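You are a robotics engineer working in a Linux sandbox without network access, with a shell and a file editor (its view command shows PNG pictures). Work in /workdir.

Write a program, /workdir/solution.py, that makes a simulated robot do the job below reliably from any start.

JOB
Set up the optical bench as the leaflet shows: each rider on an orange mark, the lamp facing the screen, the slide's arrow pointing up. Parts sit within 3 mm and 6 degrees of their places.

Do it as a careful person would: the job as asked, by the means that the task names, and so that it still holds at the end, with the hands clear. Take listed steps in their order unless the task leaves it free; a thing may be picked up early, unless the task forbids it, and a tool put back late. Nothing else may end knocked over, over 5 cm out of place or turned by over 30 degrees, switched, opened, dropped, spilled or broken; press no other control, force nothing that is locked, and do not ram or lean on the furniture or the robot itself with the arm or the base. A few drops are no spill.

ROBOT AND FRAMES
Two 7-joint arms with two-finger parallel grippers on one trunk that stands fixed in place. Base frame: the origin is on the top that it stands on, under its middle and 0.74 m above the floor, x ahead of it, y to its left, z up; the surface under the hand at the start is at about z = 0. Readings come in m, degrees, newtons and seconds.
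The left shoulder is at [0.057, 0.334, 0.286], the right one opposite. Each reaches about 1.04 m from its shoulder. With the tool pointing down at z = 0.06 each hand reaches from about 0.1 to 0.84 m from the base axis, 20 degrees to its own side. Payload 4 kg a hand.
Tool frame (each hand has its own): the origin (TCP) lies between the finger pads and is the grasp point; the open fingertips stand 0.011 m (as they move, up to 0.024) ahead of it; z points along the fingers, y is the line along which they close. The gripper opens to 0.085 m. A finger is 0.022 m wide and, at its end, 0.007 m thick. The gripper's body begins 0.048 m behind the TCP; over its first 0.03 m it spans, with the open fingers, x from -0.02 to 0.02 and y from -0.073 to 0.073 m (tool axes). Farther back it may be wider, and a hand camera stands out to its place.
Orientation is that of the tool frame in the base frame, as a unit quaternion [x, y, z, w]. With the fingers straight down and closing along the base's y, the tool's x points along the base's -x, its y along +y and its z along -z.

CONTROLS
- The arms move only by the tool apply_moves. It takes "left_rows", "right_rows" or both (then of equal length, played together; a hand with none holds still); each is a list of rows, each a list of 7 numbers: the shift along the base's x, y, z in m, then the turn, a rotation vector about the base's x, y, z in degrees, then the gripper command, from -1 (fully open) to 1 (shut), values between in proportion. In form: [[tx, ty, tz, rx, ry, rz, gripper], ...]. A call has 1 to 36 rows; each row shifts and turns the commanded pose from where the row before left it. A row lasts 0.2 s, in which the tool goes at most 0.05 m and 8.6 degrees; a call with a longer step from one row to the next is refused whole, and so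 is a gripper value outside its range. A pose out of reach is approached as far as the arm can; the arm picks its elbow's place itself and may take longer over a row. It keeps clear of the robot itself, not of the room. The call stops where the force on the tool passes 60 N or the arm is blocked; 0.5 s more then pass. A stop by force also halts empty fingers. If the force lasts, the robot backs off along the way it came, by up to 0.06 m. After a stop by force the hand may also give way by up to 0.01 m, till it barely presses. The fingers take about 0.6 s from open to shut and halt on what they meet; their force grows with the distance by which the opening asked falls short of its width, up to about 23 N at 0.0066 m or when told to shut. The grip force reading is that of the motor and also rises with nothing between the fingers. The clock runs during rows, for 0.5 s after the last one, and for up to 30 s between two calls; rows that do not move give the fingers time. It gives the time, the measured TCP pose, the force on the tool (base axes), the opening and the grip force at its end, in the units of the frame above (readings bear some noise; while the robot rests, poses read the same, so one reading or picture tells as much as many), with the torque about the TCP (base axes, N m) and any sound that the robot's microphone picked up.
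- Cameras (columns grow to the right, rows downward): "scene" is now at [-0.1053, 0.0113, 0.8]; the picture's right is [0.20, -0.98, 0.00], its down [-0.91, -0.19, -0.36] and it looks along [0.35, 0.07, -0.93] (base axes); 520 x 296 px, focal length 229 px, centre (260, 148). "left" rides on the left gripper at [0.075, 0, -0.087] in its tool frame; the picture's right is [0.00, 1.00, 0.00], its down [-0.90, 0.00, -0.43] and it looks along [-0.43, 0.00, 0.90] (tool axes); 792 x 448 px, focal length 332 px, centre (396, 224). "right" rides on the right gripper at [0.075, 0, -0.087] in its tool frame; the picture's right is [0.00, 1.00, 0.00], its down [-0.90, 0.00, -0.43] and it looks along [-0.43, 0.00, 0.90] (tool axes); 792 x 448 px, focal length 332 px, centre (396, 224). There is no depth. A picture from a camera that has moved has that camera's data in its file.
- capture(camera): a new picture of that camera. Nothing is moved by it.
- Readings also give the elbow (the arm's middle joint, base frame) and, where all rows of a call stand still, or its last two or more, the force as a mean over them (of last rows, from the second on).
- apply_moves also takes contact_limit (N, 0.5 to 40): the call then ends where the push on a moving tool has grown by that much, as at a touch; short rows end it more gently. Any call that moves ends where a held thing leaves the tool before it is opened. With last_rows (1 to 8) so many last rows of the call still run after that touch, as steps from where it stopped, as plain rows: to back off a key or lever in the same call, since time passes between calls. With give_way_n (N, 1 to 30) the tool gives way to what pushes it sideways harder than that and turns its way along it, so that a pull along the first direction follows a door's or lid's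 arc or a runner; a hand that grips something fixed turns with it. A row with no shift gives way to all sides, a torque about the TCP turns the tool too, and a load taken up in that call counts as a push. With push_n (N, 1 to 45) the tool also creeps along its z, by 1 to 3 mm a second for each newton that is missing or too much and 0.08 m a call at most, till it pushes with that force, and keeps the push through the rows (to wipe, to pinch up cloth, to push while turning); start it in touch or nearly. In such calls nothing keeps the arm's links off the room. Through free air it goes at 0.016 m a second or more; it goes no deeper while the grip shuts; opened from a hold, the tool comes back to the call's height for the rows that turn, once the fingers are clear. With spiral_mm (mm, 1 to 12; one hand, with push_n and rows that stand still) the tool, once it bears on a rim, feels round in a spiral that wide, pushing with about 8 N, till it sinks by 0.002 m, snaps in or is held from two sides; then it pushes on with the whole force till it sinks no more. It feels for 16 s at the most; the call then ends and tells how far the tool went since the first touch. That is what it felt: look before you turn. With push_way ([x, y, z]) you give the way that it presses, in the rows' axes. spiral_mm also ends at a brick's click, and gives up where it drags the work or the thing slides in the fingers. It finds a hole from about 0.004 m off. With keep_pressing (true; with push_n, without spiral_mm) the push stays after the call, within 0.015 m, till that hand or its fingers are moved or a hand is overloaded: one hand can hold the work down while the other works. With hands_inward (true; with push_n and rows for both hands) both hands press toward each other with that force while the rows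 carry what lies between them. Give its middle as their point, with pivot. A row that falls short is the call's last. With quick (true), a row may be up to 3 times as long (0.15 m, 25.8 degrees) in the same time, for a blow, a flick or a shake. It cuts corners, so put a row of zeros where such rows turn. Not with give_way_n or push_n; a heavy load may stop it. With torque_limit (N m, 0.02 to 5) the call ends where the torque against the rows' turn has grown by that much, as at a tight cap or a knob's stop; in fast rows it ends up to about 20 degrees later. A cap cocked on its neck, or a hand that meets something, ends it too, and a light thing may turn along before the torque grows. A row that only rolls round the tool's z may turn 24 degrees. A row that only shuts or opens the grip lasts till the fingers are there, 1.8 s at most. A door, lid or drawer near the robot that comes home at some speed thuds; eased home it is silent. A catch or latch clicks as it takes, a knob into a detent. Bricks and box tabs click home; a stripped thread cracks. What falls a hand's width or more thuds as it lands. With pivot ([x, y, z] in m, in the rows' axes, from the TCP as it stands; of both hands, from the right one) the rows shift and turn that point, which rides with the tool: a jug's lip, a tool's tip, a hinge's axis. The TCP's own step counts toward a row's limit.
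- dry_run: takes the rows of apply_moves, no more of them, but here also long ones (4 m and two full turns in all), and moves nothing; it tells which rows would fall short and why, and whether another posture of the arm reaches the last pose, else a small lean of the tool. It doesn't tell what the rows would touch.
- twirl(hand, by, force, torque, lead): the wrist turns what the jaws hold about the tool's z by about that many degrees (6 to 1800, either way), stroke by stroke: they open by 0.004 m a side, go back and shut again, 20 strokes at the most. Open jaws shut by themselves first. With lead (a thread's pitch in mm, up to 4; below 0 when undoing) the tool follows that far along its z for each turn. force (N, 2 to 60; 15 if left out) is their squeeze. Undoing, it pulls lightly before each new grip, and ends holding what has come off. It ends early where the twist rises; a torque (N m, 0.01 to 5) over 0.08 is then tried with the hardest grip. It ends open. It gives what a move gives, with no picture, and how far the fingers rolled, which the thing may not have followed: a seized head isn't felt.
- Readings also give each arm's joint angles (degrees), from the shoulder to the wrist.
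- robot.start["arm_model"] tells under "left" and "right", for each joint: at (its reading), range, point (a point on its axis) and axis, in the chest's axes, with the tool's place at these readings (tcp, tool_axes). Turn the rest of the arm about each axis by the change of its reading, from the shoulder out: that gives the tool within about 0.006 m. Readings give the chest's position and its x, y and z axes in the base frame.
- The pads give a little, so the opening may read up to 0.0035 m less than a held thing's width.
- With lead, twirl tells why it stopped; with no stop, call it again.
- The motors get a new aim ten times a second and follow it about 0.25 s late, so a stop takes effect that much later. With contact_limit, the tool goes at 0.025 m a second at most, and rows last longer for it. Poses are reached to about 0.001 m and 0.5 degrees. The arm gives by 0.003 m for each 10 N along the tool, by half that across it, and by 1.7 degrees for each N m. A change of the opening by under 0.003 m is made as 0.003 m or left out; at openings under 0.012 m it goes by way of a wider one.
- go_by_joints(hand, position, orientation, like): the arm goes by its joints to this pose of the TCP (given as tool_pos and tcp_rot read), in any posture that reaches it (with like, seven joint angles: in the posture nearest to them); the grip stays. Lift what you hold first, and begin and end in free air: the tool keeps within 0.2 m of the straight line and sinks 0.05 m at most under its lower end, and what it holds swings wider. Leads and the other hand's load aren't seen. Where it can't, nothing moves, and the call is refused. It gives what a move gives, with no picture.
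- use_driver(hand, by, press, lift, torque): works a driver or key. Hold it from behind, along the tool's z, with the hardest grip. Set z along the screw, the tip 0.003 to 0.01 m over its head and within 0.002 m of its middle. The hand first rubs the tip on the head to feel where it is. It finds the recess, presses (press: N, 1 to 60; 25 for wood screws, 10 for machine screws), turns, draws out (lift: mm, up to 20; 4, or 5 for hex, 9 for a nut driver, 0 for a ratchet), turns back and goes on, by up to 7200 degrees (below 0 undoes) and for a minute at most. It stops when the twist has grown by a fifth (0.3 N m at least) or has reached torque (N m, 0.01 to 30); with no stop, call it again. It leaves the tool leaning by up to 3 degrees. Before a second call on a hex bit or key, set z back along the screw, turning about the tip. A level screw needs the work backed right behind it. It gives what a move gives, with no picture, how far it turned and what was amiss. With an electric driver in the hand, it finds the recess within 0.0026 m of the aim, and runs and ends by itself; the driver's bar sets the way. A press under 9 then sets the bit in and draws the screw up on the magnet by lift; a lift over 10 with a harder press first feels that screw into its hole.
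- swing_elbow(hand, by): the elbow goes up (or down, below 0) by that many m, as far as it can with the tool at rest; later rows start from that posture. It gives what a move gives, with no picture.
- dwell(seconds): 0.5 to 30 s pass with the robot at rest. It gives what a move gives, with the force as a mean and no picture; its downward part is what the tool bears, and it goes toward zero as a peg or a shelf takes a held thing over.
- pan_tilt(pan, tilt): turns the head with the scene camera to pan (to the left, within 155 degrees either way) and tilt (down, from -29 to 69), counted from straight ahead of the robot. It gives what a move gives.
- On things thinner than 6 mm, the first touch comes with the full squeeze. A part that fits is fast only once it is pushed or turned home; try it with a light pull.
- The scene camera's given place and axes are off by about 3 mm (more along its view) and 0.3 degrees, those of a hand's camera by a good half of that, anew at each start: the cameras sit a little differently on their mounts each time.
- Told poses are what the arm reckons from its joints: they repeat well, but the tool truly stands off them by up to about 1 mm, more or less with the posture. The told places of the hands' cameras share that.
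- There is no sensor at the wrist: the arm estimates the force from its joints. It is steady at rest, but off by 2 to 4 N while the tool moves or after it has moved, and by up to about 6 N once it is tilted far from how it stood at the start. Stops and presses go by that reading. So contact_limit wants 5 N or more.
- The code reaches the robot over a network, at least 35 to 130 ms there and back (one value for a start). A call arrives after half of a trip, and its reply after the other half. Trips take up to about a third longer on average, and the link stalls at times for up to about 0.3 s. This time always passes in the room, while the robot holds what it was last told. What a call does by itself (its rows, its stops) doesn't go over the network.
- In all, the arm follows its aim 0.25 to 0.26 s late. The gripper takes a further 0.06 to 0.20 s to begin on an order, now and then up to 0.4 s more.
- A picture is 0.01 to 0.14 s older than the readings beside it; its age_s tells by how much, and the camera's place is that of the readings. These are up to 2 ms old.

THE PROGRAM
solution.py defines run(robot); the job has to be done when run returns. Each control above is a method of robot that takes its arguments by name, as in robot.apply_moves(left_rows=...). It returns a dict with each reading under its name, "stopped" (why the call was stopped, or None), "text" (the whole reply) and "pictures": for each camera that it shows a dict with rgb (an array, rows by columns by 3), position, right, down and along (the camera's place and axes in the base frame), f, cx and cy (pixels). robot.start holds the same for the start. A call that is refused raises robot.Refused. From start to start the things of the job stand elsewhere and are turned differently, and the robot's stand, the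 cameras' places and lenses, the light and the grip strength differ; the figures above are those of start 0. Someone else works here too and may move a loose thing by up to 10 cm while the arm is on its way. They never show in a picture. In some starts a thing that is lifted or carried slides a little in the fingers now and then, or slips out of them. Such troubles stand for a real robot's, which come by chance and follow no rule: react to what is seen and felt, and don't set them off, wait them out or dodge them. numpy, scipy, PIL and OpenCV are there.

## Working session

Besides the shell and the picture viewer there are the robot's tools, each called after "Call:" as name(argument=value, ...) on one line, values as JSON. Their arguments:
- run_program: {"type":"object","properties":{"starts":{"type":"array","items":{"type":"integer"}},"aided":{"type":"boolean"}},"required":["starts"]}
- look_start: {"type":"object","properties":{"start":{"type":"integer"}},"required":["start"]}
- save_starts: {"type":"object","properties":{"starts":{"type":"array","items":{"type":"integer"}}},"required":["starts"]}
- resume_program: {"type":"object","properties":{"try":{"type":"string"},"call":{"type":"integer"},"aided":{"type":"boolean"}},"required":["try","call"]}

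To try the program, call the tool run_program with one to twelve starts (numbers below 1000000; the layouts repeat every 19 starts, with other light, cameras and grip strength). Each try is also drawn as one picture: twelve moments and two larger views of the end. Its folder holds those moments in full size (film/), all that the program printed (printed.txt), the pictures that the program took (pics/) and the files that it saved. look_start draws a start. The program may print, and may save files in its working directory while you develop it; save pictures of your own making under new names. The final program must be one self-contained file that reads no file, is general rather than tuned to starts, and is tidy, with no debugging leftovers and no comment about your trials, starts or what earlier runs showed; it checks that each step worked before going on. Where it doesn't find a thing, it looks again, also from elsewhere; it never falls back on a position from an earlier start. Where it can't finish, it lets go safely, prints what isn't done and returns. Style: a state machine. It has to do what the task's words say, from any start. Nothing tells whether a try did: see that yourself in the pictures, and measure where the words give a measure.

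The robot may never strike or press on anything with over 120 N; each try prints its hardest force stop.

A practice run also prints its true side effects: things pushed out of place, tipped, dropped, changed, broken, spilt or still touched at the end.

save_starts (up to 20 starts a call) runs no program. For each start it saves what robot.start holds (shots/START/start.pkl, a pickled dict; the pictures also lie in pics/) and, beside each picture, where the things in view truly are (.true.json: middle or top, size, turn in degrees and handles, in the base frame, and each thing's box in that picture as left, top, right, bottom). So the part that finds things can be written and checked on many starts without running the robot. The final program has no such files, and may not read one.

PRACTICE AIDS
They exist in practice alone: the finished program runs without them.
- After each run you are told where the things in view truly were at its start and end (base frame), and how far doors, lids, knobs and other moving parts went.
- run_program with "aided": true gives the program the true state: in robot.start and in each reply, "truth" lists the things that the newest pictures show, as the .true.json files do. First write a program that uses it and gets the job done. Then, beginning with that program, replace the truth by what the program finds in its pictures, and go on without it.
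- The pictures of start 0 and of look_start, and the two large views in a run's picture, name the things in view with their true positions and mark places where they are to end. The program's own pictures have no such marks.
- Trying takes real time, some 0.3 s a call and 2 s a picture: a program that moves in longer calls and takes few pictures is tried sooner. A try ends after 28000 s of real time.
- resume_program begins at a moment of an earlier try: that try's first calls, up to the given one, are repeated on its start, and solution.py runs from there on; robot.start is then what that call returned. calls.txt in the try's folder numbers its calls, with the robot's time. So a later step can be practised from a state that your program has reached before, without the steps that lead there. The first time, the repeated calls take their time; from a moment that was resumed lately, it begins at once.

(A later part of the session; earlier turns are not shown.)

```bash
cd /workdir && cat src/a_geometry.py src/b_models.py
```

```text
"""Sets up an optical bench: riders onto the rail's marks, optics into the riders, plates into the optics.

Every part is a union of convex solids. The same models serve to find the parts in the pictures,
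to choose grasps that keep clear of everything, and to line a held part up with its seat.
"""
import contextlib
import copy
import itertools
from collections import Counter
from dataclasses import dataclass, field
from enum import Enum, IntEnum, auto
from functools import cached_property, lru_cache, partial

import cv2
import numpy as np
from scipy import ndimage
from scipy.sparse import csgraph
from scipy.spatial import ConvexHull
from scipy.spatial.transform import Rotation

MM = 0.001
DEG = np.pi / 180
X, Y, Z = np.eye(3)


# ---------------------------------------------------------------- poses (4 x 4 matrices)

def pose(position=(0, 0, 0), axes=None):
    matrix = np.eye(4)
    matrix[:3, 3] = position
    if axes is not None:
        matrix[:3, :3] = axes
    return matrix


def poses(positions, axes):
    matrices = np.tile(np.eye(4), (len(axes), 1, 1))
    matrices[:, :3, 3], matrices[:, :3, :3] = positions, axes
    return matrices


def spin(vectors):
    return Rotation.from_rotvec(vectors).as_matrix()


def turn(axis, degrees):
    return pose(axes=spin(np.asarray(axis) * degrees * DEG))


def spin_of(matrix):
    return Rotation.from_matrix(matrix[:3, :3]).as_rotvec()


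def inverse(matrix):
    return pose(-matrix[:3, :3].T @ matrix[:3, 3], matrix[:3, :3].T)


def carry(matrix, points):
    """The points as moved by one pose, or by each of a stack of poses."""
    shift = matrix[:3, 3] if matrix.ndim == 2 else matrix[:, None, :3, 3]
    return np.asarray(points) @ np.swapaxes(matrix[..., :3, :3], -1, -2) + shift


def shifted(matrix, step):
    return pose(step) @ matrix


def unit(vectors):
    vectors = np.asarray(vectors, float)
    return vectors / (np.linalg.norm(vectors, axis=-1, keepdims=True) + 1e-12)


def length(vectors):
    return np.sqrt(np.einsum("...i,...i", vectors, vectors))


def apart(first, second):
    return length(first[:3, 3] - second[:3, 3])


def angle_between(first, second):
    """The turn from one pose to the other, in degrees."""
    cosine = (np.sum(first[:3, :3] * second[:3, :3]) - 1) / 2
    return np.arccos(np.clip(cosine, -1, 1)) / DEG


def between(first, second, share):
    """The pose that lies this share of the way from the first to the second."""
    return pose(first[:3, 3] + (second[:3, 3] - first[:3, 3]) * share,
                spin(spin_of(second @ inverse(first)) * share) @ first[:3, :3])


def upright(position, degrees):
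    return pose(position) @ turn(Z, degrees)


def facing(position, along, downward):
    """A pose with its z along the given way and its y as near as can be to the other one."""
    along = unit(along)
    right = unit(np.cross(downward, along))
    return pose(position, np.c_[right, np.cross(along, right), along])


def spread_directions(count):
    heights, angles = np.linspace(1, -1, 2 * count + 1)[1::2], np.arange(count) * np.pi * (3 - np.sqrt(5))
    return np.c_[np.sqrt(1 - heights ** 2)[:, None] * np.c_[np.cos(angles), np.sin(angles)], heights]


def lattice(*axes):
    return np.stack(np.meshgrid(*axes, indexing="ij"), -1)


# ---------------------------------------------------------------- shapes

class Paint(IntEnum):
    NONE = 0
    RED = 1
    GREEN = 2
    BLUE = 3
    YELLOW = 4
    ORANGE = 5
    WOOD = 6
    BLACK = 7
    SMOKE = 8
    WHITE = 9
    METAL = 10
    ROBOT = 11
    MIXED = 12


class Solid:
    """The convex hull of some corners, given in mm."""

    def __init__(self, corners, paint):
        self.corners = np.asarray(corners, float) * MM
        self.paint = paint
        hull = ConvexHull(self.corners)
        self.triangles = self.corners[hull.simplices]
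        same = np.abs(hull.equations[:, None] - hull.equations).max(2) < 1e-6
        self.planes = hull.equations[np.unique(same.argmax(1))]

    def edges(self):
        on = np.abs(self.corners @ self.planes[:, :3].T + self.planes[:, 3]) < 1e-7
        for i, j in zip(*np.nonzero(np.triu(on.astype(int) @ on.T >= 2, 1))):
            yield self.corners[i], self.corners[j]

    def skin(self, spacing):
        for a, b, c in self.triangles:
            count = int(max(length(b - a), length(c - a), length(c - b)) / spacing) + 1
            i, j = np.triu_indices(count + 1)
            yield a + np.outer(i / count, b - a) + np.outer((j - i) / count, c - a)


def box(xs, ys, zs, paint):
    return Solid(list(itertools.product(xs, ys, zs)), paint)


def prism(outline, axis, span, paint):
    return Solid([np.insert(np.asarray(p, float), axis, s) for p in outline for s in span], paint)


def circle(radius, height, sides=24):
    angles = (np.arange(sides) + 0.5) * 2 * np.pi / sides
    radius = radius * (1 + (np.pi / sides) ** 2 / 4)
    return np.c_[radius * np.cos(angles), height + radius * np.sin(angles)]


class Shape:
    """A rigid union of solids."""

    def __init__(self, solids, spacing=2.5 * MM):
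        self.solids, self.spacing = solids, spacing
        self.planes = np.vstack([s.planes for s in solids])
        self.firsts = np.cumsum([0] + [len(s.planes) for s in solids[:-1]])
        self.paints = np.array([s.paint for s in solids])
        self.corners = np.vstack([s.corners for s in solids])
        self.low, self.high = self.corners.min(0), self.corners.max(0)
        self.middle = (self.low + self.high) / 2
        self.radius = length(self.corners - self.middle).max()
        self.centres = np.array([s.corners.mean(0) for s in solids])
        self.radii = np.array([length(s.corners - c).max() for s, c in zip(solids, self.centres)])

    @cached_property
    def edge_points(self):
        """Points along the edges, and the way each edge runs."""
        points, ways = [], []
        for start, end in (edge for solid in self.solids for edge in solid.edges()):
            count = int(length(end - start) / self.spacing + 0.4)
            points += [start + (end - start) * (k + 0.5) / count for k in range(count)]
            ways += [unit(end - start)] * count
        first = np.unique(np.round(points, 5), axis=0, return_index=True)[1]
        return np.array(points)[first], np.array(ways)[first]

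    @cached_property
    def skin(self):
        """Points all over the surface, about two spacings apart."""
        points = np.vstack([self.corners] + [p for solid in self.solids for p in solid.skin(2 * self.spacing)])
        points = points[np.unique(np.round(points / (2 * self.spacing)), axis=0, return_index=True)[1]]
        return points[self.distance(points) > -0.5 * MM]

    @cached_property
    def aspects(self):
        """Directions all round and, as seen from each, evenly spread points with their paints."""
        directions, seen = spread_directions(150), []
        steps = np.arange(-self.radius, self.radius, 3 * MM)
        for direction in directions:
            eye = self.middle + direction * 0.3
            screen = facing(self.middle, -direction, (0.3, 0.5, 0.8))
            rays = unit(carry(screen, lattice(steps, steps, [0]).reshape(-1, 3)) - eye)
            depth, paint, _ = self.cast(eye, rays)
            seen.append(np.c_[eye + rays * np.minimum(depth, 1)[:, None], paint][paint > 0])
        most = max(map(len, seen))
        table = np.array([np.pad(rows, ((0, most - len(rows)), (0, 0))) for rows in seen], np.float32)
        return directions, table[..., :3], table[..., 3].astype(int)

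    def distance(self, points, within=0.03):
        """No more than each point's distance from the surface; below 0 inside. Beyond within it is rough."""
        result = np.maximum(self.low - points, points - self.high).max(-1)
        near = result < within
        heights = points[near] @ self.planes[:, :3].T + self.planes[:, 3]
        result[near] = np.maximum(result[near], np.maximum.reduceat(heights, self.firsts, 1).min(1))
        return result

    def cast(self, origin, rays):
        """Distance, paint and surface normal where each unit ray first meets the shape."""
        depth, paint, normal = np.full(len(rays), np.inf), np.zeros(len(rays), int), np.zeros((len(rays), 3))
        toward = self.centres - origin
        near = np.sum(toward ** 2, 1) - np.maximum(rays @ toward.T, 0) ** 2 < self.radii ** 2
        for k in np.nonzero(near.any(0))[0]:
            rows, planes = np.nonzero(near[:, k])[0], self.solids[k].planes
            slope = rays[rows] @ planes[:, :3].T + 1e-12
            reach = -(planes[:, :3] @ origin + planes[:, 3]) / slope
            entries = np.where(slope < 0, reach, -np.inf)
            enter, leave = entries.max(1), np.where(slope > 0, reach, np.inf).min(1)
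            hit = (enter < leave) & (enter > 0) & (enter < depth[rows])
            rows = rows[hit]
            depth[rows], paint[rows], normal[rows] = enter[hit], self.paints[k], planes[entries[hit].argmax(1), :3]
        return depth, paint, normal


# ---------------------------------------------------------------- the kit (mm)
# Optics: the origin is under the collar, z up the stem, x along the light.

BEAM = pose((0, 0, 0.045))


def stem():
    tip = [(x * half, y * half, z) for half, z in ((3.5, -24), (5, -21.5), (5, 0)) for x in (-1, 1) for y in (-1, 1)]
    return [Solid(tip, Paint.METAL), box((-9, 9), (-9, 9), (0, 14), Paint.BLACK)]


def lamp_shape():
    return Shape(stem() + [
        box((-8, 8), (-6, 6), (14, 26), Paint.BLACK),
        Solid([(x, *p) for x, radius in ((-26, 18), (-23, 20), (18.2, 20)) for p in circle(radius, 45)], Paint.RED),
        prism(circle(16, 45), 0, (18.2, 30), Paint.BLACK),
        prism(circle(5, 45, 12), 0, (-27.5, -26), Paint.BLACK)])


def frame_shape():
    solids = stem() + [box((-8, 8), (-30, 30), (14, 20), Paint.BLUE)]
    for side in (-1, 1):
        solids.append(box((-8, 8), (25.8 * side, 30 * side), (20, 54), Paint.BLUE))
        for face in (-1, 1):
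            cheek = [(8 * face, 20), (2 * face, 20), (2 * face, 50), (4 * face, 54), (8 * face, 54)]
            solids.append(prism(cheek, 1, (20 * side, 25.8 * side), Paint.BLUE))
    return Shape(solids)


def lens_shape():
    outer, inner = circle(28, 45), circle(22, 45)
    ring = [prism([outer[k - 1], outer[k], inner[k], inner[k - 1]], 0, (-6, 6), Paint.GREEN) for k in range(24)]
    glass = prism(inner, 0, (-1.5, 1.5), Paint.METAL)
    return Shape(stem() + [box((-5, 5), (-6, 6), (14, 17.5), Paint.BLACK), glass] + ring)


def clip_shape():
    solids = stem() + [box((-8, 8), (-45, 45), (8, 14), Paint.YELLOW)]
    for side in (-1, 1):
        solids.append(box((-8, 8), (40.8 * side, 45 * side), (14, 32), Paint.YELLOW))
        wall = [(8 * side, 14), (2 * side, 14), (2 * side, 28), (4 * side, 32), (8 * side, 32)]
        solids.append(prism(wall, 1, (-40.8, 40.8), Paint.YELLOW))
    return Shape(solids)


def slide_shape():
    """The origin is in the middle of the lower edge, x across the plate, z the way the arrow points."""
    return Shape([box((-1.5, 1.5), (-25, 25), (0, 50), Paint.SMOKE),
                  box((-1.6, 1.6), (-3.6, 3.6), (8, 26), Paint.WHITE),
                  prism([(-12, 26), (12, 26), (0, 42)], 0, (-1.6, 1.6), Paint.WHITE)])


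def screen_shape():
    return Shape([box((-1.5, 1.5), (-40, 40), (0, 70), Paint.WHITE)])


def rider_shape():
    """The origin is between the feet, x along the rail."""
    solids = [box((-20, 20), (-22, 22), (14, 22), Paint.BLACK)]
    for side in (-1, 1):
        solids += [box((-20, 20), (15.9 * side, 22 * side), (0, 14), Paint.BLACK),
                   box((-11, 11), (5.4 * side, 11 * side), (22, 50), Paint.BLACK),
                   box((5.4 * side, 11 * side), (-5.4, 5.4), (22, 50), Paint.BLACK),
                   box((-1, 1), (22 * side, 22.2 * side), (0, 22), Paint.WHITE)]
    return Shape(solids)


def rail_shape(marks=()):
    """The origin is under the middle, x from the red end to the black one."""
    ridge = [(y * half, z) for half, z in ((15.5, 24), (15.5, 39), (12.5, 42)) for y in (-1, 1)]
    solids = [box((-210, 210), (-35, 35), (6, 24), Paint.METAL), prism(ridge, 0, (-204, 204), Paint.METAL),
              box((-210, -204), (-16, 16), (24, 42), Paint.RED), box((204, 210), (-16, 16), (24, 42), Paint.BLACK)]
    for x in np.asarray(marks) / MM:
        solids.append(box((x - 1.5, x + 1.5), (-12, 12), (42, 42.2), Paint.ORANGE))
        solids += [prism([(x - 9, 35 * side), (x + 9, 35 * side), (x, 21 * side)], 2, (24, 24.2), Paint.ORANGE)
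                   for side in (-1, 1)]
    return Shape(solids, 4 * MM)


def board_shape():
    return Shape([box((-100, 100), (-130, 130), (0, 22), Paint.WOOD)], 6 * MM)


def leaflet_shape():
    """The origin is in the middle of the sheet's lower edge, x away from the reader."""
    return Shape([prism([(0, 0), (0, 3), (142, 265), (195, 0)], 1, (-210, 210), Paint.MIXED)], 8 * MM)


@dataclass(eq=False)
class Kind:
    """A kind of part.

    pinches: where the pads may bear (mm), the axis they close along, the width there (mm), a cost.
    lookalikes: turns about its middle after which it looks nearly the same.
    depth: how far it sinks into its seat.
    twins: turns about its middle after which it serves just as well.
    girth: the width of its round about the beam, if it has one.
    """
    shape: Shape
    paint: Paint
    pinches: list
    lookalikes: list
    depth: float
    twins: tuple = (turn(Z, 180),)
    girth: float = 0

    def relabellings(self):
        middle = pose(self.shape.middle)
        return [np.eye(4)] + [middle @ twin @ inverse(middle) for twin in self.twins]


def around_x(degrees):
    return spin(X * degrees * DEG) @ Y


COLLAR = [((0, 0, 5), X, 18, 2.5), ((0, 0, 5), Y, 18, 2.5)]
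KINDS = {
    "rider": Kind(rider_shape(), Paint.BLACK,
                  [((0, 0, 39), Y, 22, 0), ((0, 0, 39), X, 22, 0.3), ((0, 0, 15), Y, 44, 1), ((0, 0, 18), X, 40, 1.5)],
                  [turn(Z, 90)], 14 * MM),
    "lamp": Kind(lamp_shape(), Paint.RED,
                 [((-2, 0, 45), around_x(a), 40, 0) for a in range(-60, 61, 15)] + [((2, 0, 45), X, 56, 2.5)]
                 + [((-21, 0, 45), around_x(a), 40, 1.5) for a in (-75, 75, 90)] + COLLAR,
                 [turn(Z, 180)], 24 * MM, (), 40 * MM),
    "frame": Kind(frame_shape(), Paint.BLUE,
                  [((0, 0, 40), Y, 60, 0), ((0, 0, 26), Y, 60, 0.3), ((0, 0, 11), X, 18, 1.5)]
                  + [((0, y, 40), X, 16, 1) for y in (-25, 25)] + COLLAR[1:], [], 24 * MM),
    "lens": Kind(lens_shape(), Paint.GREEN,
                 [((0, 0, 45), around_x(a), 56, 0) for a in range(-60, 61, 15)]
                 + [(around_x(a) * 23 + 45 * Z, X, 12, 0.8) for a in range(0, 181, 45)] + COLLAR,
                 [], 24 * MM, girth=56 * MM),
    "clip": Kind(clip_shape(), Paint.YELLOW,
                 [((0, y, 24), X, 16, abs(y) / 40) for y in (-28, 0, 28)]
                 + [((0, y, 20), Z, 24, 1.5) for y in (-30, 30)] + COLLAR, [], 24 * MM),
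    "slide": Kind(slide_shape(), Paint.SMOKE,
                  [((0, 0, 38), X, 3, 0), ((0, 0, 42), Y, 50, 2), ((0, 0, 25), Y, 50, 1.5), ((0, 0, 25), Z, 50, 1.5)]
                  + [((0, y, z), X, 3, 0.6) for y in (-14, 14) for z in (12, 40)],
                  [turn(X, 90), turn(X, 180), turn(X, 270)], 34 * MM),
    "screen": Kind(screen_shape(), Paint.WHITE,
                   [((0, 0, 56), X, 3, 0), ((0, 0, 35), Z, 70, 1.5), ((0, 0, 40), Y, 80, 3)]
                   + [((0, y, z), X, 3, 0.8) for y in (-28, 28) for z in (16, 54)], [turn(X, 90)], 18 * MM,
                   (turn(X, 180), turn(Y, 180), turn(Z, 180))),
}


# ---------------------------------------------------------------- the hand (mm, tool frame)

def finger_advance(width):
    """How far the fingertips stand ahead of the TCP at this opening."""
    return 0.011 + 0.96 * (np.sqrt(0.05715 ** 2 - (width / 2 - 0.0049) ** 2) - 0.04305)


def finger_solids(opening_mm):
    half, tip = opening_mm / 2, finger_advance(opening_mm * MM) / MM
    pad = [(x * across, tip - z) for across, z in ((11, 37.5), (11, 4.5), (9.7, 1.3), (6.5, 0)) for x in (-1, 1)]
    back = [(6.5, 40), (13.4, 40), (13.4, 11), (11, 6), (6.5, 6)]
    return [solid for side in (-1, 1) for solid in (
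        prism(pad, 1, (side * half, side * (half + 6.5)), Paint.ROBOT),
        prism([(side * (half + y), tip - z) for y, z in back], 0, (-7.2, 7.2), Paint.ROBOT))]


@lru_cache(maxsize=256)
def hand_shape(opening_mm):
    half, tip = opening_mm / 2, finger_advance(opening_mm * MM) / MM
    swing = 0.59 - np.arctan2(half - 4.9, tip + 32.55)
    crank = (30.6 + 32 * np.cos(swing), -83 + 32 * np.sin(swing))
    knuckle, hinge = (half + 7.8, tip - 43), (half + 25.8, tip - 50)
    links = [([knuckle, hinge], 8), ([knuckle, (12.7, -76)], 19.5), ([hinge, crank], 14), ([crank, (30.6, -83)], 6)]
    solids = [prism([(side * (p[0] + y), p[1] + z) for p in ends for y, z in circle(6.3, 0, 8)], 0, (-depth, depth),
                    Paint.ROBOT) for ends, depth in links for side in (-1, 1)]
    palm = [(y * across, z) for across, z in ((18, -48), (42, -80), (38, -110)) for y in (-1, 1)]
    solids += [prism(palm, 0, (-18, 18), Paint.ROBOT), prism(circle(39, 0, 10), 2, (-172, -100), Paint.ROBOT),
               box((-54, -28), (-20, 20), (-123, -86), Paint.ROBOT), box((30, 70), (-8, 8), (-132, -100), Paint.ROBOT),
               box((64, 104), (-20, 20), (-120, -78), Paint.ROBOT), box((30, 89), (-46, 46), (-172, -140), Paint.ROBOT)]
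    return Shape(finger_solids(opening_mm) + solids)


def hand_at(width):
    return hand_shape(round(width / MM, 1))


def hand_points(width):
    return thinned_hand(round(width / MM))


@lru_cache(maxsize=None)
def thinned_hand(opening_mm):
    """The hand's surface: closely spaced at the fingers, thinned out farther back."""
    points = hand_shape(opening_mm).skin
    cells = np.round(points / np.select([points[:, 2:] > -0.03, points[:, 2:] > -0.075], [MM, 9 * MM], 14 * MM))
    return points[np.unique(np.c_[cells, points[:, 2] > -0.03, points[:, 2] > -0.075], axis=0, return_index=True)[1]]


@dataclass(eq=False)
class Body:
    """A shape with a pose: in the base frame, or in the tool frame of the hand that holds it."""
    name: str
    shape: Shape
    pose: np.ndarray
    hand: str = None

    def at(self, new_pose, hand=None):
        return Body(self.name, self.shape, new_pose, hand)

    @property
    def middle(self):
        return carry(self.pose, self.shape.middle)

    def distance(self, points, within=0.03):
        return self.shape.distance(carry(inverse(self.pose), points), within)


# ---------------------------------------------------------------- the arms

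HANDS = ("left", "right")
OTHER = {"left": "right", "right": "left"}
SIDE = {"left": 1, "right": -1}
SIGNS = {"left": np.array([-1, 1, 1, 1, 1, 1, 1]), "right": np.array([1, 1, -1, 1, -1, 1, -1])}
LOWEST = np.array([-175, -126, -175, 2, -175, -117, -175])
HIGHEST = np.array([175, 126, 175, 145, 175, 117, 175])
UPPER_ARM, FOREARM, WRIST = 0.4208, 0.3143, 0.3095
LIMB_RADIUS = 0.055
OPEN = 0.085
SWIVELS = np.arange(-84, 85, 12) * DEG
HALF_TURN = np.diag([-1.0, -1.0, 1.0])


def shoulder(hand):
    return np.array([0.06, 0.33 * SIDE[hand], 0.286])


def arm_at(hand, joints):
    """The elbows, wrists and tool poses for rows of joint angles."""
    angles = np.atleast_2d(joints) * SIGNS[hand] * DEG
    upper = Rotation.from_euler("ZY", angles[:, :2]).as_matrix()
    fore = upper @ Rotation.from_euler("ZY", angles[:, 2:4]).as_matrix()
    tool = fore @ Rotation.from_euler("ZYZ", angles[:, 4:]).as_matrix() @ HALF_TURN
    elbows = shoulder(hand) + upper[:, :, 2] * UPPER_ARM
    wrists = elbows + fore[:, :, 2] * FOREARM
    return elbows, wrists, poses(wrists + tool[:, :, 2] * WRIST, tool)


def ball_angles(axes):
    """Both sets of z-y-z angles that make up each of the turns."""
    angles = np.c_[np.arctan2(axes[:, 1, 2], axes[:, 0, 2]), np.arccos(np.clip(axes[:, 2, 2], -1, 1)),
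                   np.arctan2(axes[:, 2, 1], -axes[:, 2, 0])] / DEG
    return angles, (angles * (1, -1, 1) + (360, 180, 360)) % 360 - 180


def postures(hand, tool):
    """Joint angles for the tool pose, one row for each branch and elbow swivel, always in the same order."""
    reach = tool[:3, 3] - WRIST * tool[:3, 2] - shoulder(hand)
    span, way = length(reach), unit(reach)
    if not abs(UPPER_ARM - FOREARM) < span < UPPER_ARM + FOREARM - 0.01:
        return np.full((4 * len(SWIVELS), 7), 999.0)
    bend = np.arccos((span ** 2 - UPPER_ARM ** 2 - FOREARM ** 2) / (2 * UPPER_ARM * FOREARM))
    along, up = (span ** 2 + UPPER_ARM ** 2 - FOREARM ** 2) / (2 * span), unit(Z - way * way[2])
    outward = np.outer(np.cos(SWIVELS), up) + np.outer(np.sin(SWIVELS), np.cross(way, up))
    upper = (way * along + outward * np.sqrt(UPPER_ARM ** 2 - along ** 2)) / UPPER_ARM
    hinge = unit(np.cross(upper, way))
    first = np.stack([np.cross(hinge, upper), hinge, upper], 2)
    last = (first @ spin(Y * bend)).transpose(0, 2, 1) @ tool[:3, :3] @ HALF_TURN
    bends = np.full(len(SWIVELS), bend / DEG)
    return np.vstack([np.c_[a, bends, b] for a in ball_angles(first) for b in ball_angles(last)]) * SIGNS[hand]


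def joint_room(joints):
    return np.minimum(joints - LOWEST, HIGHEST - joints)


@lru_cache(maxsize=None)
def limb_shape(span):
    return Shape([prism(circle(LIMB_RADIUS / MM, 0, 8), 2, (-45, span / MM + 45), Paint.ROBOT)])


def arm_bodies(hand, joints, tool):
    elbow, wrist = arm_at(hand, joints)[0][0], tool[:3, 3] - WRIST * tool[:3, 2]
    limbs = [(shoulder(hand), elbow, UPPER_ARM), (elbow, wrist, FOREARM), (wrist, tool[:3, 3], 0.09)]
    return [Body("arm", limb_shape(span), facing(start, end - start, (0.3, 0.5, 0.8))) for start, end, span in limbs]


def trunk(padding):
    columns = [(0.06, 0.33, 52, 300), (0.06, -0.33, 52, 300), (0, 0, 80, 130), (-0.03, 0, 65, 850)]
    return [Body("trunk", Shape([prism(circle(radius + padding, 0, 12), 2, (0, height), Paint.ROBOT)]), pose((x, y, 0)))
            for x, y, radius, height in columns]


TRUNK, KEEP_OUT = trunk(0), trunk(11)
```

```bash
cd /workdir && cat src/c_vision.py
```

```text
# ---------------------------------------------------------------- pictures

WORK_AREA = np.array([[0.04, -0.68], [0.70, 0.68]])
TABLE_GREY = 130
GAMMA = 2.2
COARSE = 4
FOCUS_RADIUS = 0.065
UNPAINTED = {Paint.NONE, Paint.METAL, Paint.ROBOT, Paint.MIXED}
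MISTAKEN = {(Paint.METAL, Paint.WHITE), (Paint.BLACK, Paint.SMOKE), (Paint.SMOKE, Paint.BLACK),
            (Paint.BLUE, Paint.SMOKE), (Paint.GREEN, Paint.SMOKE)}


class Eye:
    """A hand's camera at some pose, with the robot as it stands at that moment."""

    def __init__(self, picture, camera, tools, robot):
        self.camera, self.tools, self.robot = camera, tools, robot
        self.focal, self.centre = picture["f"], np.array([picture["cx"], picture["cy"]]) - 0.5
        self.size = np.array(picture["rgb"].shape[1::-1])

    def placed(self, body):
        return body.pose if body.hand is None else self.tools[body.hand] @ body.pose

    def project(self, points):
        local = carry(inverse(self.camera), points)
        depth = local[..., 2]
        return local[..., :2] / np.maximum(depth, 1e-3)[..., None] * self.focal + self.centre, depth

    def rays(self, pixels):
        flat = (np.asarray(pixels, float) - self.centre) / self.focal
        return unit(np.c_[flat, np.ones(len(flat))]) @ self.camera[:3, :3].T

    def on_level(self, pixels, height):
        rays, eye = self.rays(pixels), self.camera[:3, 3]
        return eye + rays * ((height - eye[2]) / np.minimum(rays[:, 2], -1e-3))[:, None]

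    def inside(self, pixels, border=0):
        return np.all((pixels >= border) & (pixels <= self.size - 1 - border), -1)

    def cast(self, bodies, pixels):
        """Per pixel: distance, paint, normal and index of the nearest of the bodies (-1 for none)."""
        rays, count = self.rays(pixels), len(pixels)
        depth, paint, normal, which = np.full(count, np.inf), np.zeros(count, int), np.zeros((count, 3)), np.full(count, -1)
        for k, body in enumerate(bodies):
            placed = self.placed(body)
            toward = carry(placed, body.shape.middle) - self.camera[:3, 3]
            if toward @ toward - np.max(rays @ toward, initial=0) ** 2 > body.shape.radius ** 2:
                continue
            found = body.shape.cast(carry(inverse(placed), self.camera[:3, 3]), rays @ placed[:3, :3])
            nearer = found[0] < depth
            depth[nearer], paint[nearer], which[nearer] = found[0][nearer], found[1][nearer], k
            normal[nearer] = found[2][nearer] @ placed[:3, :3].T
        return depth, paint, normal, which


class View(Eye):
    """A picture, with its colours balanced on the grey table top."""

    def __init__(self, picture, camera, tools, robot):
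        super().__init__(picture, camera, tools, robot)
        self.colour = picture["rgb"].astype(np.float32)
        self._likeness, self._covers = {}, {}

    def table_colour(self):
        pixels = lattice(np.arange(0, self.size[0], 8), np.arange(0, self.size[1], 8)).reshape(-1, 2)
        colours = sample(self.colour, pixels)[in_work_area(self.on_level(pixels, 0))]
        colours = colours[colours[:, 1] > 0.6 * np.median(colours[:, 1])]
        tints, tint = np.log((colours[:, ::2] + 3) / (colours[:, 1:2] + 3)), np.zeros(2)
        for width in (0.35, 0.15, 0.08, 0.08):
            near = length(tints - tint) <= max(width, np.percentile(length(tints - tint), 10))
            tint = np.median(tints[near], 0)
        return np.median(colours[near], 0)

    def balance(self, table_colour):
        self.colour *= np.float32(TABLE_GREY / table_colour)
        return self

    @cached_property
    def light(self):
        """The picture in linear light, where a blurred edge is steepest at its true place."""
        return cv2.GaussianBlur(((self.colour + 4) / 100) ** np.float32(GAMMA), (0, 0), 0.6)

    def likeness(self, paint):
        if paint not in self._likeness:
            self._likeness[paint] = paint_likeness(self.colour, paint)
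        return self._likeness[paint]

    def cover(self, body):
        """Coarse pictures of the body's distance and paint, a little wider than its outline."""
        placed = self.placed(body)
        key = id(body.shape), np.round(placed, 3).tobytes()
        if key not in self._covers:
            pixels = lattice(np.arange(0, self.size[1], COARSE), np.arange(0, self.size[0], COARSE))[..., ::-1]
            depth, paint = (a.reshape(pixels.shape[:2]) for a in self.cast([body], pixels.reshape(-1, 2))[:2])
            self._covers[key] = (ndimage.minimum_filter(depth.astype(np.float32), 3),
                                 [ndimage.maximum_filter(paint == p, 3) for p in np.unique(paint)[1:]],
                                 np.unique(paint)[1:])
        return self._covers[key]

    def sight(self, paint, known):
        """Per coarse pixel: how far off something with this paint could be told from the known things."""
        reach = np.full(-(-self.size[::-1] // COARSE), 9, np.float32)
        for body in [*known, *self.robot]:
            depth, patches, paints = self.cover(body)
            reach = np.minimum(reach, depth + 0.012)
            for patch, own in zip(patches, paints):
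                if own in (paint, Paint.MIXED, Paint.ROBOT) or (own, paint) in MISTAKEN:
                    reach[patch] = 0
        return reach

    def votes(self, points, paint, known, grown=1):
        """Per point: up to 1 where the picture has the paint, down to -1 where it hasn't, 0 where it can't tell."""
        pixels, depth = self.project(points)
        told = self.inside(pixels) & (depth > 0.04)
        told &= sample(self.sight(paint, known), pixels / COARSE, cv2.INTER_NEAREST) > length(points - self.camera[:3, 3])
        return told * (2 * sample(cv2.dilate(self.likeness(paint), np.ones((grown, grown))), pixels) - 1)


def in_work_area(points):
    return np.all((points[..., :2] > WORK_AREA[0]) & (points[..., :2] < WORK_AREA[1]), -1)


def sample(image, pixels, blending=cv2.INTER_LINEAR):
    grid = np.asarray(pixels, np.float32).reshape(len(pixels), -1, 2)
    values = cv2.remap(image, grid, None, blending, borderMode=cv2.BORDER_REPLICATE)
    return values.reshape(np.shape(pixels)[:-1] + image.shape[2:])


def ramp(values, start, end):
    return np.clip((values - start) / (end - start), 0, 1)


def paint_likeness(colour, paint):
    """How much each pixel looks like the paint, from 0 to 1. The colours are balanced on the table top."""
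    red, green, blue = cv2.split(cv2.GaussianBlur(colour, (0, 0), 0.7) + 6)
    warm, cold, bright = np.log(red / green), np.log(blue / green), np.maximum(np.maximum(red, green), blue)
    tint = np.hypot(warm, cold)
    tests = {
        Paint.RED: [(warm + cold, 0.12, 0.42), (warm, 0.1, 0.25), (cold, -0.5, -0.3)],
        Paint.GREEN: [(warm, -0.05, -0.35), (cold, -0.05, -0.2)],
        Paint.BLUE: [(cold - warm, 0.2, 0.6), (cold, 0.1, 0.3)],
        Paint.YELLOW: [(cold, -0.45, -0.8), (warm, 0.6, 0.45), (warm, 0.05, 0.15)],
        Paint.ORANGE: [(warm, 0.3, 0.6), (cold, -0.15, -0.45)],
        Paint.WOOD: [(warm - cold, 0.2, 0.42), (warm, 0.5, 0.38), (cold, -0.7, -0.5), (warm, 0.03, 0.12)],
        Paint.BLACK: [(bright, 88, 50), (tint, 0.55, 0.3)],
        Paint.SMOKE: [(bright, 125, 85), (blue, 85, 65), (tint, 0.75, 0.5)],
        Paint.MIXED: [(bright, 130, 175), (tint, 0.32, 0.16)]}
    if paint == Paint.WHITE:
        tinge = np.hypot(cv2.blur(warm, (5, 5)), cv2.blur(cold, (5, 5)))
        plain = (tinge < 0.028) & (bright > 90) & (bright < 195)
        total, share = (cv2.blur(cv2.blur(np.float32(plain * v), (71, 71)), (71, 71)) for v in (bright, 1))
        return ramp(bright - (total + 0.03 * 125) / (share + 0.03), 8, 32) * ramp(tint, 0.34, 0.18)
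    return np.prod([ramp(*test) for test in tests[paint]], 0)


# ---------------------------------------------------------------- fitting models to edges

@dataclass(eq=False)
class Freedom:
    """How far a pose may move in a fit: a frame, the spread along and about its axes, and the Freedom it rides on."""
    frame: np.ndarray
    spread: np.ndarray
    carrier: "Freedom" = None
    step: np.ndarray = field(default_factory=lambda: np.zeros(6))

    def chain(self):
        return [self] + (self.carrier.chain() if self.carrier else [])

    def motion(self):
        own = self.frame @ pose(self.step[:3], spin(self.step[3:])) @ inverse(self.frame)
        return self.carrier.motion() @ own if self.carrier else own

    def slopes(self, points, pulls, parent=np.eye(4)):
        frame = parent @ self.frame
        axes, pivot = frame[:3, :3], frame[:3, 3] + frame[:3, :3] @ self.step[:3]
        return np.c_[pulls @ axes, np.cross(points - pivot, pulls) @ axes]


def freedom(frame, shifts_mm, turns_deg, carrier=None):
    return Freedom(frame, np.r_[np.ones(3) * shifts_mm * MM, np.ones(3) * turns_deg * DEG], carrier)


@dataclass(frozen=True)
class Leeway:
    """How a body tends to move: shifts (mm) and turns (degrees) in its parent's axes, and a roll about its round."""
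    shifts: tuple
    turns: tuple
    roll: float = 0

    def freedom(self, body, size):
        free = freedom(pose(body.middle), np.multiply(self.shifts, size), np.multiply(self.turns, size))
        return freedom(body.pose @ BEAM, 0.01, (self.roll * size, 0.01, 0.01), free) if self.roll else free

    def nudged(self, shape, guesses, size, random):
        """The poses, each moved by a chance amount."""
        shifts, turns, rolls = random.normal(size=(3, len(guesses), 3)) * size
        guesses = guesses @ poses(BEAM[:3, 3], spin(rolls * X * self.roll * DEG)) @ inverse(BEAM)
        axes = spin(turns * self.turns * DEG) @ guesses[:, :3, :3]
        return poses(carry(guesses, [shape.middle])[:, 0] + shifts * self.shifts * MM - axes @ shape.middle, axes)


ANYHOW = Leeway((1, 1, 1), (1.7, 1.7, 1.7))
STANDING = Leeway((1, 1, 1), (0.1, 0.1, 1.2))
RESTING = Leeway((1, 1, 0.4), (0.25, 0.25, 1.2))
FLAT_ON_TABLE = Leeway((1, 1, 0.12), (0.02, 0.02, 0.35))
PINCHED = Leeway((1, 0.15, 1), (0.1, 1.2, 0.1))
ROLLING = Leeway((1, 0.15, 1), (0.1, 1.2, 0.1), 2)


class Trace:
    """The edges of one body that one view shows, and where the picture has them."""

    def __init__(self, view, body, others, fine, focus):
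        self.view, self.body = view, body
        self.points, self.ways = body.shape.edge_points
        world, pixels, normals = self.project()
        keep = view.inside(pixels, 5) & (view.project(world)[1] > 0.04)
        if focus is not None:
            keep &= length(world[:, :2] - focus[:2]) < FOCUS_RADIUS
        bodies = [body] + [b for b in [*others, *view.robot] if b is not body]
        keep[keep] = view.cast(bodies, pixels[keep])[0] > length(world[keep] - view.camera[:3, 3]) - 0.4 * MM
        offsets = np.array([-3, -0.6, 0.6, 3])
        probes = pixels[keep, None] + normals[keep, None] * offsets[:, None]
        depth, paint, facing, which = (a.reshape((-1, 4) + a.shape[1:]) for a in view.cast(bodies, probes.reshape(-1, 2)))
        distance = length(world[keep] - view.camera[:3, 3])[:, None]
        covered = ((which > 0) & (depth < distance + 3 * MM) & (paint == Paint.ROBOT)).any(1)
        if body.name != "hand":
            paint = np.where(paint == Paint.ROBOT, Paint.BLACK, paint)
        outline = paint[:, 1] != paint[:, 2]
        crease = (np.sum(facing[:, 1] * facing[:, 2], 1) < 0.8) & (paint == paint[:, :1]).all(1)
        crease &= (np.sum(facing[:, :2].prod(1), 1) > 0.9) & (np.sum(facing[:, 2:].prod(1), 1) > 0.9)
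        use = (outline | crease & fine) & (which[:, 1:3] == 0).any(1) & ~covered
        self.points, self.ways = self.points[keep][use], self.ways[keep][use]
        self.sides, self.outline = paint[use, 1:3], outline[use]
        self.own = which[use, 1:3] == 0
        self.painted = self.outline & (self.own & (self.sides != Paint.METAL)).any(1)
        self.found = self.normals = self.weight = self.agrees = None

    def project(self):
        placed = self.view.placed(self.body)
        world = carry(placed, self.points)
        pixels = self.view.project(world)[0]
        along = unit(self.view.project(world + self.ways @ placed[:3, :3].T * MM)[0] - pixels)
        return world, pixels, along[:, ::-1] * (-1, 1)

    def search(self, reach):
        """Looks across each edge, up to so many pixels to either side, for the step that its paints predict."""
        _, pixels, self.normals = self.project()
        offsets = np.arange(-reach - 2, reach + 2.1, 0.5)
        line = pixels[:, None] + self.normals[:, None] * offsets[:, None]
        along = self.normals[:, None, ::-1] * (1, -1)
        light = sum(sample(self.view.light, line + along * k) for k in (-1.2, 0, 1.2)) / 3
        tone = light ** (0.5 / GAMMA) * 160
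        step, contrast = (length(values[:, 5:-3] - values[:, 3:-5]) for values in (light, tone))
        gate, gated = np.zeros_like(step), np.zeros(len(step), bool)
        for side, sign in ((0, 1), (1, -1)):
            for paint in set(self.sides[self.outline & self.own[:, side], side]) - UNPAINTED:
                rows = self.outline & self.own[:, side] & (self.sides[:, side] == paint)
                like = sample(self.view.likeness(paint), line[rows])
                gate[rows] = np.maximum(gate[rows], sign * (like[:, :-8] - like[:, 8:]))
                gated |= rows
        vague = (self.own & np.isin(self.sides, (Paint.WHITE, Paint.SMOKE))).any(1)
        gate = np.where(gated[:, None], np.maximum(ramp(gate, -0.02, 0.5), 0.55 * vague[:, None]), 0.6)
        peak = np.zeros_like(step, bool)
        peak[:, 1:-1] = (step[:, 1:-1] >= step[:, :-2]) & (step[:, 1:-1] > step[:, 2:])
        merit = peak * gate * contrast / (contrast + 12) * ramp(contrast, 2, 5)
        best = np.clip((merit * np.exp(-0.5 * (offsets[4:-4] / reach) ** 2)).argmax(1), 1, step.shape[1] - 2)
        rows = np.arange(len(best))
        before, at, after = (step[rows, best + k] for k in (-1, 0, 1))
        between = np.clip((before - after) / np.minimum(before - 2 * at + after, -1e-9) / 2, -1, 1)
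        self.found = pixels + self.normals * (offsets[4:-4][best] + between * 0.5)[:, None]
        self.weight = merit[rows, best]

    def misses(self):
        """Distances to the found edges in pixels, the points, and how the distances change as these move."""
        world = carry(self.view.placed(self.body), self.points)
        pixels, depth = self.view.project(world)
        pulls = np.c_[self.normals * self.view.focal, -np.sum(self.normals * (pixels - self.view.centre), 1)]
        return np.sum(self.normals * (pixels - self.found), 1), world, pulls / depth[:, None] @ self.view.camera[:3, :3].T


class Fit:
    """Moves the bodies in free (body: Freedom) and the cameras in drifting (view: Freedom) onto the edges seen.

    others: bodies that may hide them. focus: a place; if given, only edges near it count.
    """

    def __init__(self, free, views, others=(), drifting=None, focus=None):
        self.free, self.views, self.drifting, self.focus = free, views, drifting or {}, focus
        self.scene = [*free, *(body for body in others if body not in free)]
        self.unknowns = list(dict.fromkeys(link for f in [*free.values(), *self.drifting.values()] for link in f.chain()))
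        self.columns = {f: slice(6 * k, 6 * k + 6) for k, f in enumerate(self.unknowns)}
        self.prior = np.concatenate([f.spread for f in self.unknowns]) ** -2
        self.traces, self.information = [], np.diag(self.prior)

    def trace(self, fine):
        traces = [Trace(view, body, self.scene, fine, self.focus) for view in self.views for body in self.free]
        self.traces = [trace for trace in traces if len(trace.points) > 3]

    def slopes(self, body, view, points, pulls):
        """How far each of the body's points moves along its pull, for a unit step of each unknown."""
        slopes, parent = np.zeros((len(points), len(self.prior))), view.tools.get(body.hand, np.eye(4))
        for link in self.free[body].chain():
            slopes[:, self.columns[link]] = link.slopes(points, pulls, parent)
        return slopes

    def weigh(self, scale):
        """Gathers what the traces tell, and returns the step that fits them best."""
        self.information = np.diag(self.prior)
        gradient = self.prior * np.concatenate([f.step for f in self.unknowns])
        for trace in self.traces:
            miss, world, pulls = trace.misses()
            slopes, drift = self.slopes(trace.body, trace.view, world, pulls), self.drifting.get(trace.view)
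            if drift:
                slopes[:, self.columns[drift]] = -drift.slopes(world, pulls)
            weight = trace.weight / (1 + (miss / scale) ** 2) ** 2 / max(1, scale)
            self.information += slopes.T @ (slopes * weight[:, None])
            gradient += slopes.T @ (miss * weight)
        return np.linalg.solve(self.information, -gradient)

    def run(self, reaches=(9, 6, 4, 3, 2, 2)):
        before, cameras = {b: b.pose for b in self.free}, {v: v.camera for v in self.drifting}
        for k, reach in enumerate(reaches):
            if k % 2 == 0 or reach > 5:
                self.trace(reach <= 3)
            for trace in self.traces:
                trace.search(reach)
            for scale in (reach, reach * 0.6, reach * 0.4):
                change = self.weigh(scale)
                for f in self.unknowns:
                    f.step = f.step + change[self.columns[f]]
                for body, f in self.free.items():
                    body.pose = f.motion() @ before[body]
                for view, f in self.drifting.items():
                    view.camera = f.motion() @ cameras[view]
        for trace in self.traces:
            trace.agrees = (np.abs(trace.misses()[0]) < 1.2) & (trace.weight > 0.15)
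        for view, camera in cameras.items():
            view.camera = camera
        return self

    def foresee(self):
        """What a fit would tell if these cameras saw the bodies where they are believed to be."""
        self.trace(False)
        for trace in self.traces:
            _, trace.found, trace.normals = trace.project()
            dark = np.isin(trace.sides, (Paint.BLACK, Paint.SMOKE)).all(1)
            trace.weight = np.where(trace.painted, 0.3, 0.05) * ~dark
        self.weigh(1)
        return self

    def doubt(self, body, seat):
        """How uncertain it is, level, where the body's lowest corners are against the seat."""
        view, corners = self.views[-1], body.shape.corners
        corners = carry(view.placed(body), corners[corners[:, 2] < body.shape.low[2] + MM])
        points, pulls = np.repeat(corners, 2, 0), np.tile([X, Y], (len(corners), 1))
        rows = self.slopes(body, view, points, pulls) - self.slopes(seat, view, points, pulls)
        return np.sqrt(np.mean(np.sum(rows * np.linalg.solve(self.information, rows.T).T, 1)))

    def shown(self, body):
        """How many points of the body's painted outline the views should show."""
        return sum(np.count_nonzero(t.painted) for t in self.traces if t.body is body)

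    def evidence(self, body):
        """Points of the body's outline that were found, less those that chance alone would give."""
        return sum(np.sum(t.agrees[t.outline] - 0.4) for t in self.traces if t.body is body)

    def support(self, body, view=None):
        """The share of the body's painted outline that was found where the model has it."""
        hits = [t.agrees[t.painted] for t in self.traces if t.body is body and view in (None, t.view)]
        return sum(map(np.sum, hits)) / (sum(map(len, hits)) + 2)


def camera_mount(views, hand, told_mount):
    """Where the camera truly sits on the hand, from where it sees that hand's fingers."""
    shape = next(body.shape for body in views[0].robot if body.hand == hand)
    fingers = Body("hand", Shape(shape.solids[:4], 1.5 * MM), np.eye(4), hand)
    links = Body("links", Shape(shape.solids[4:]), np.eye(4), hand)
    bare = [copy.copy(view) for view in views]
    for view in bare:
        view.robot, view.camera = [links], view.tools[hand] @ told_mount
    result = Fit({fingers: freedom(told_mount, (2, 2, 3), 0.2)}, bare).run((12, 9, 6, 4, 3, 3, 2, 2))
    return inverse(fingers.pose) @ told_mount if result.support(fingers) > 0.4 else told_mount
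```

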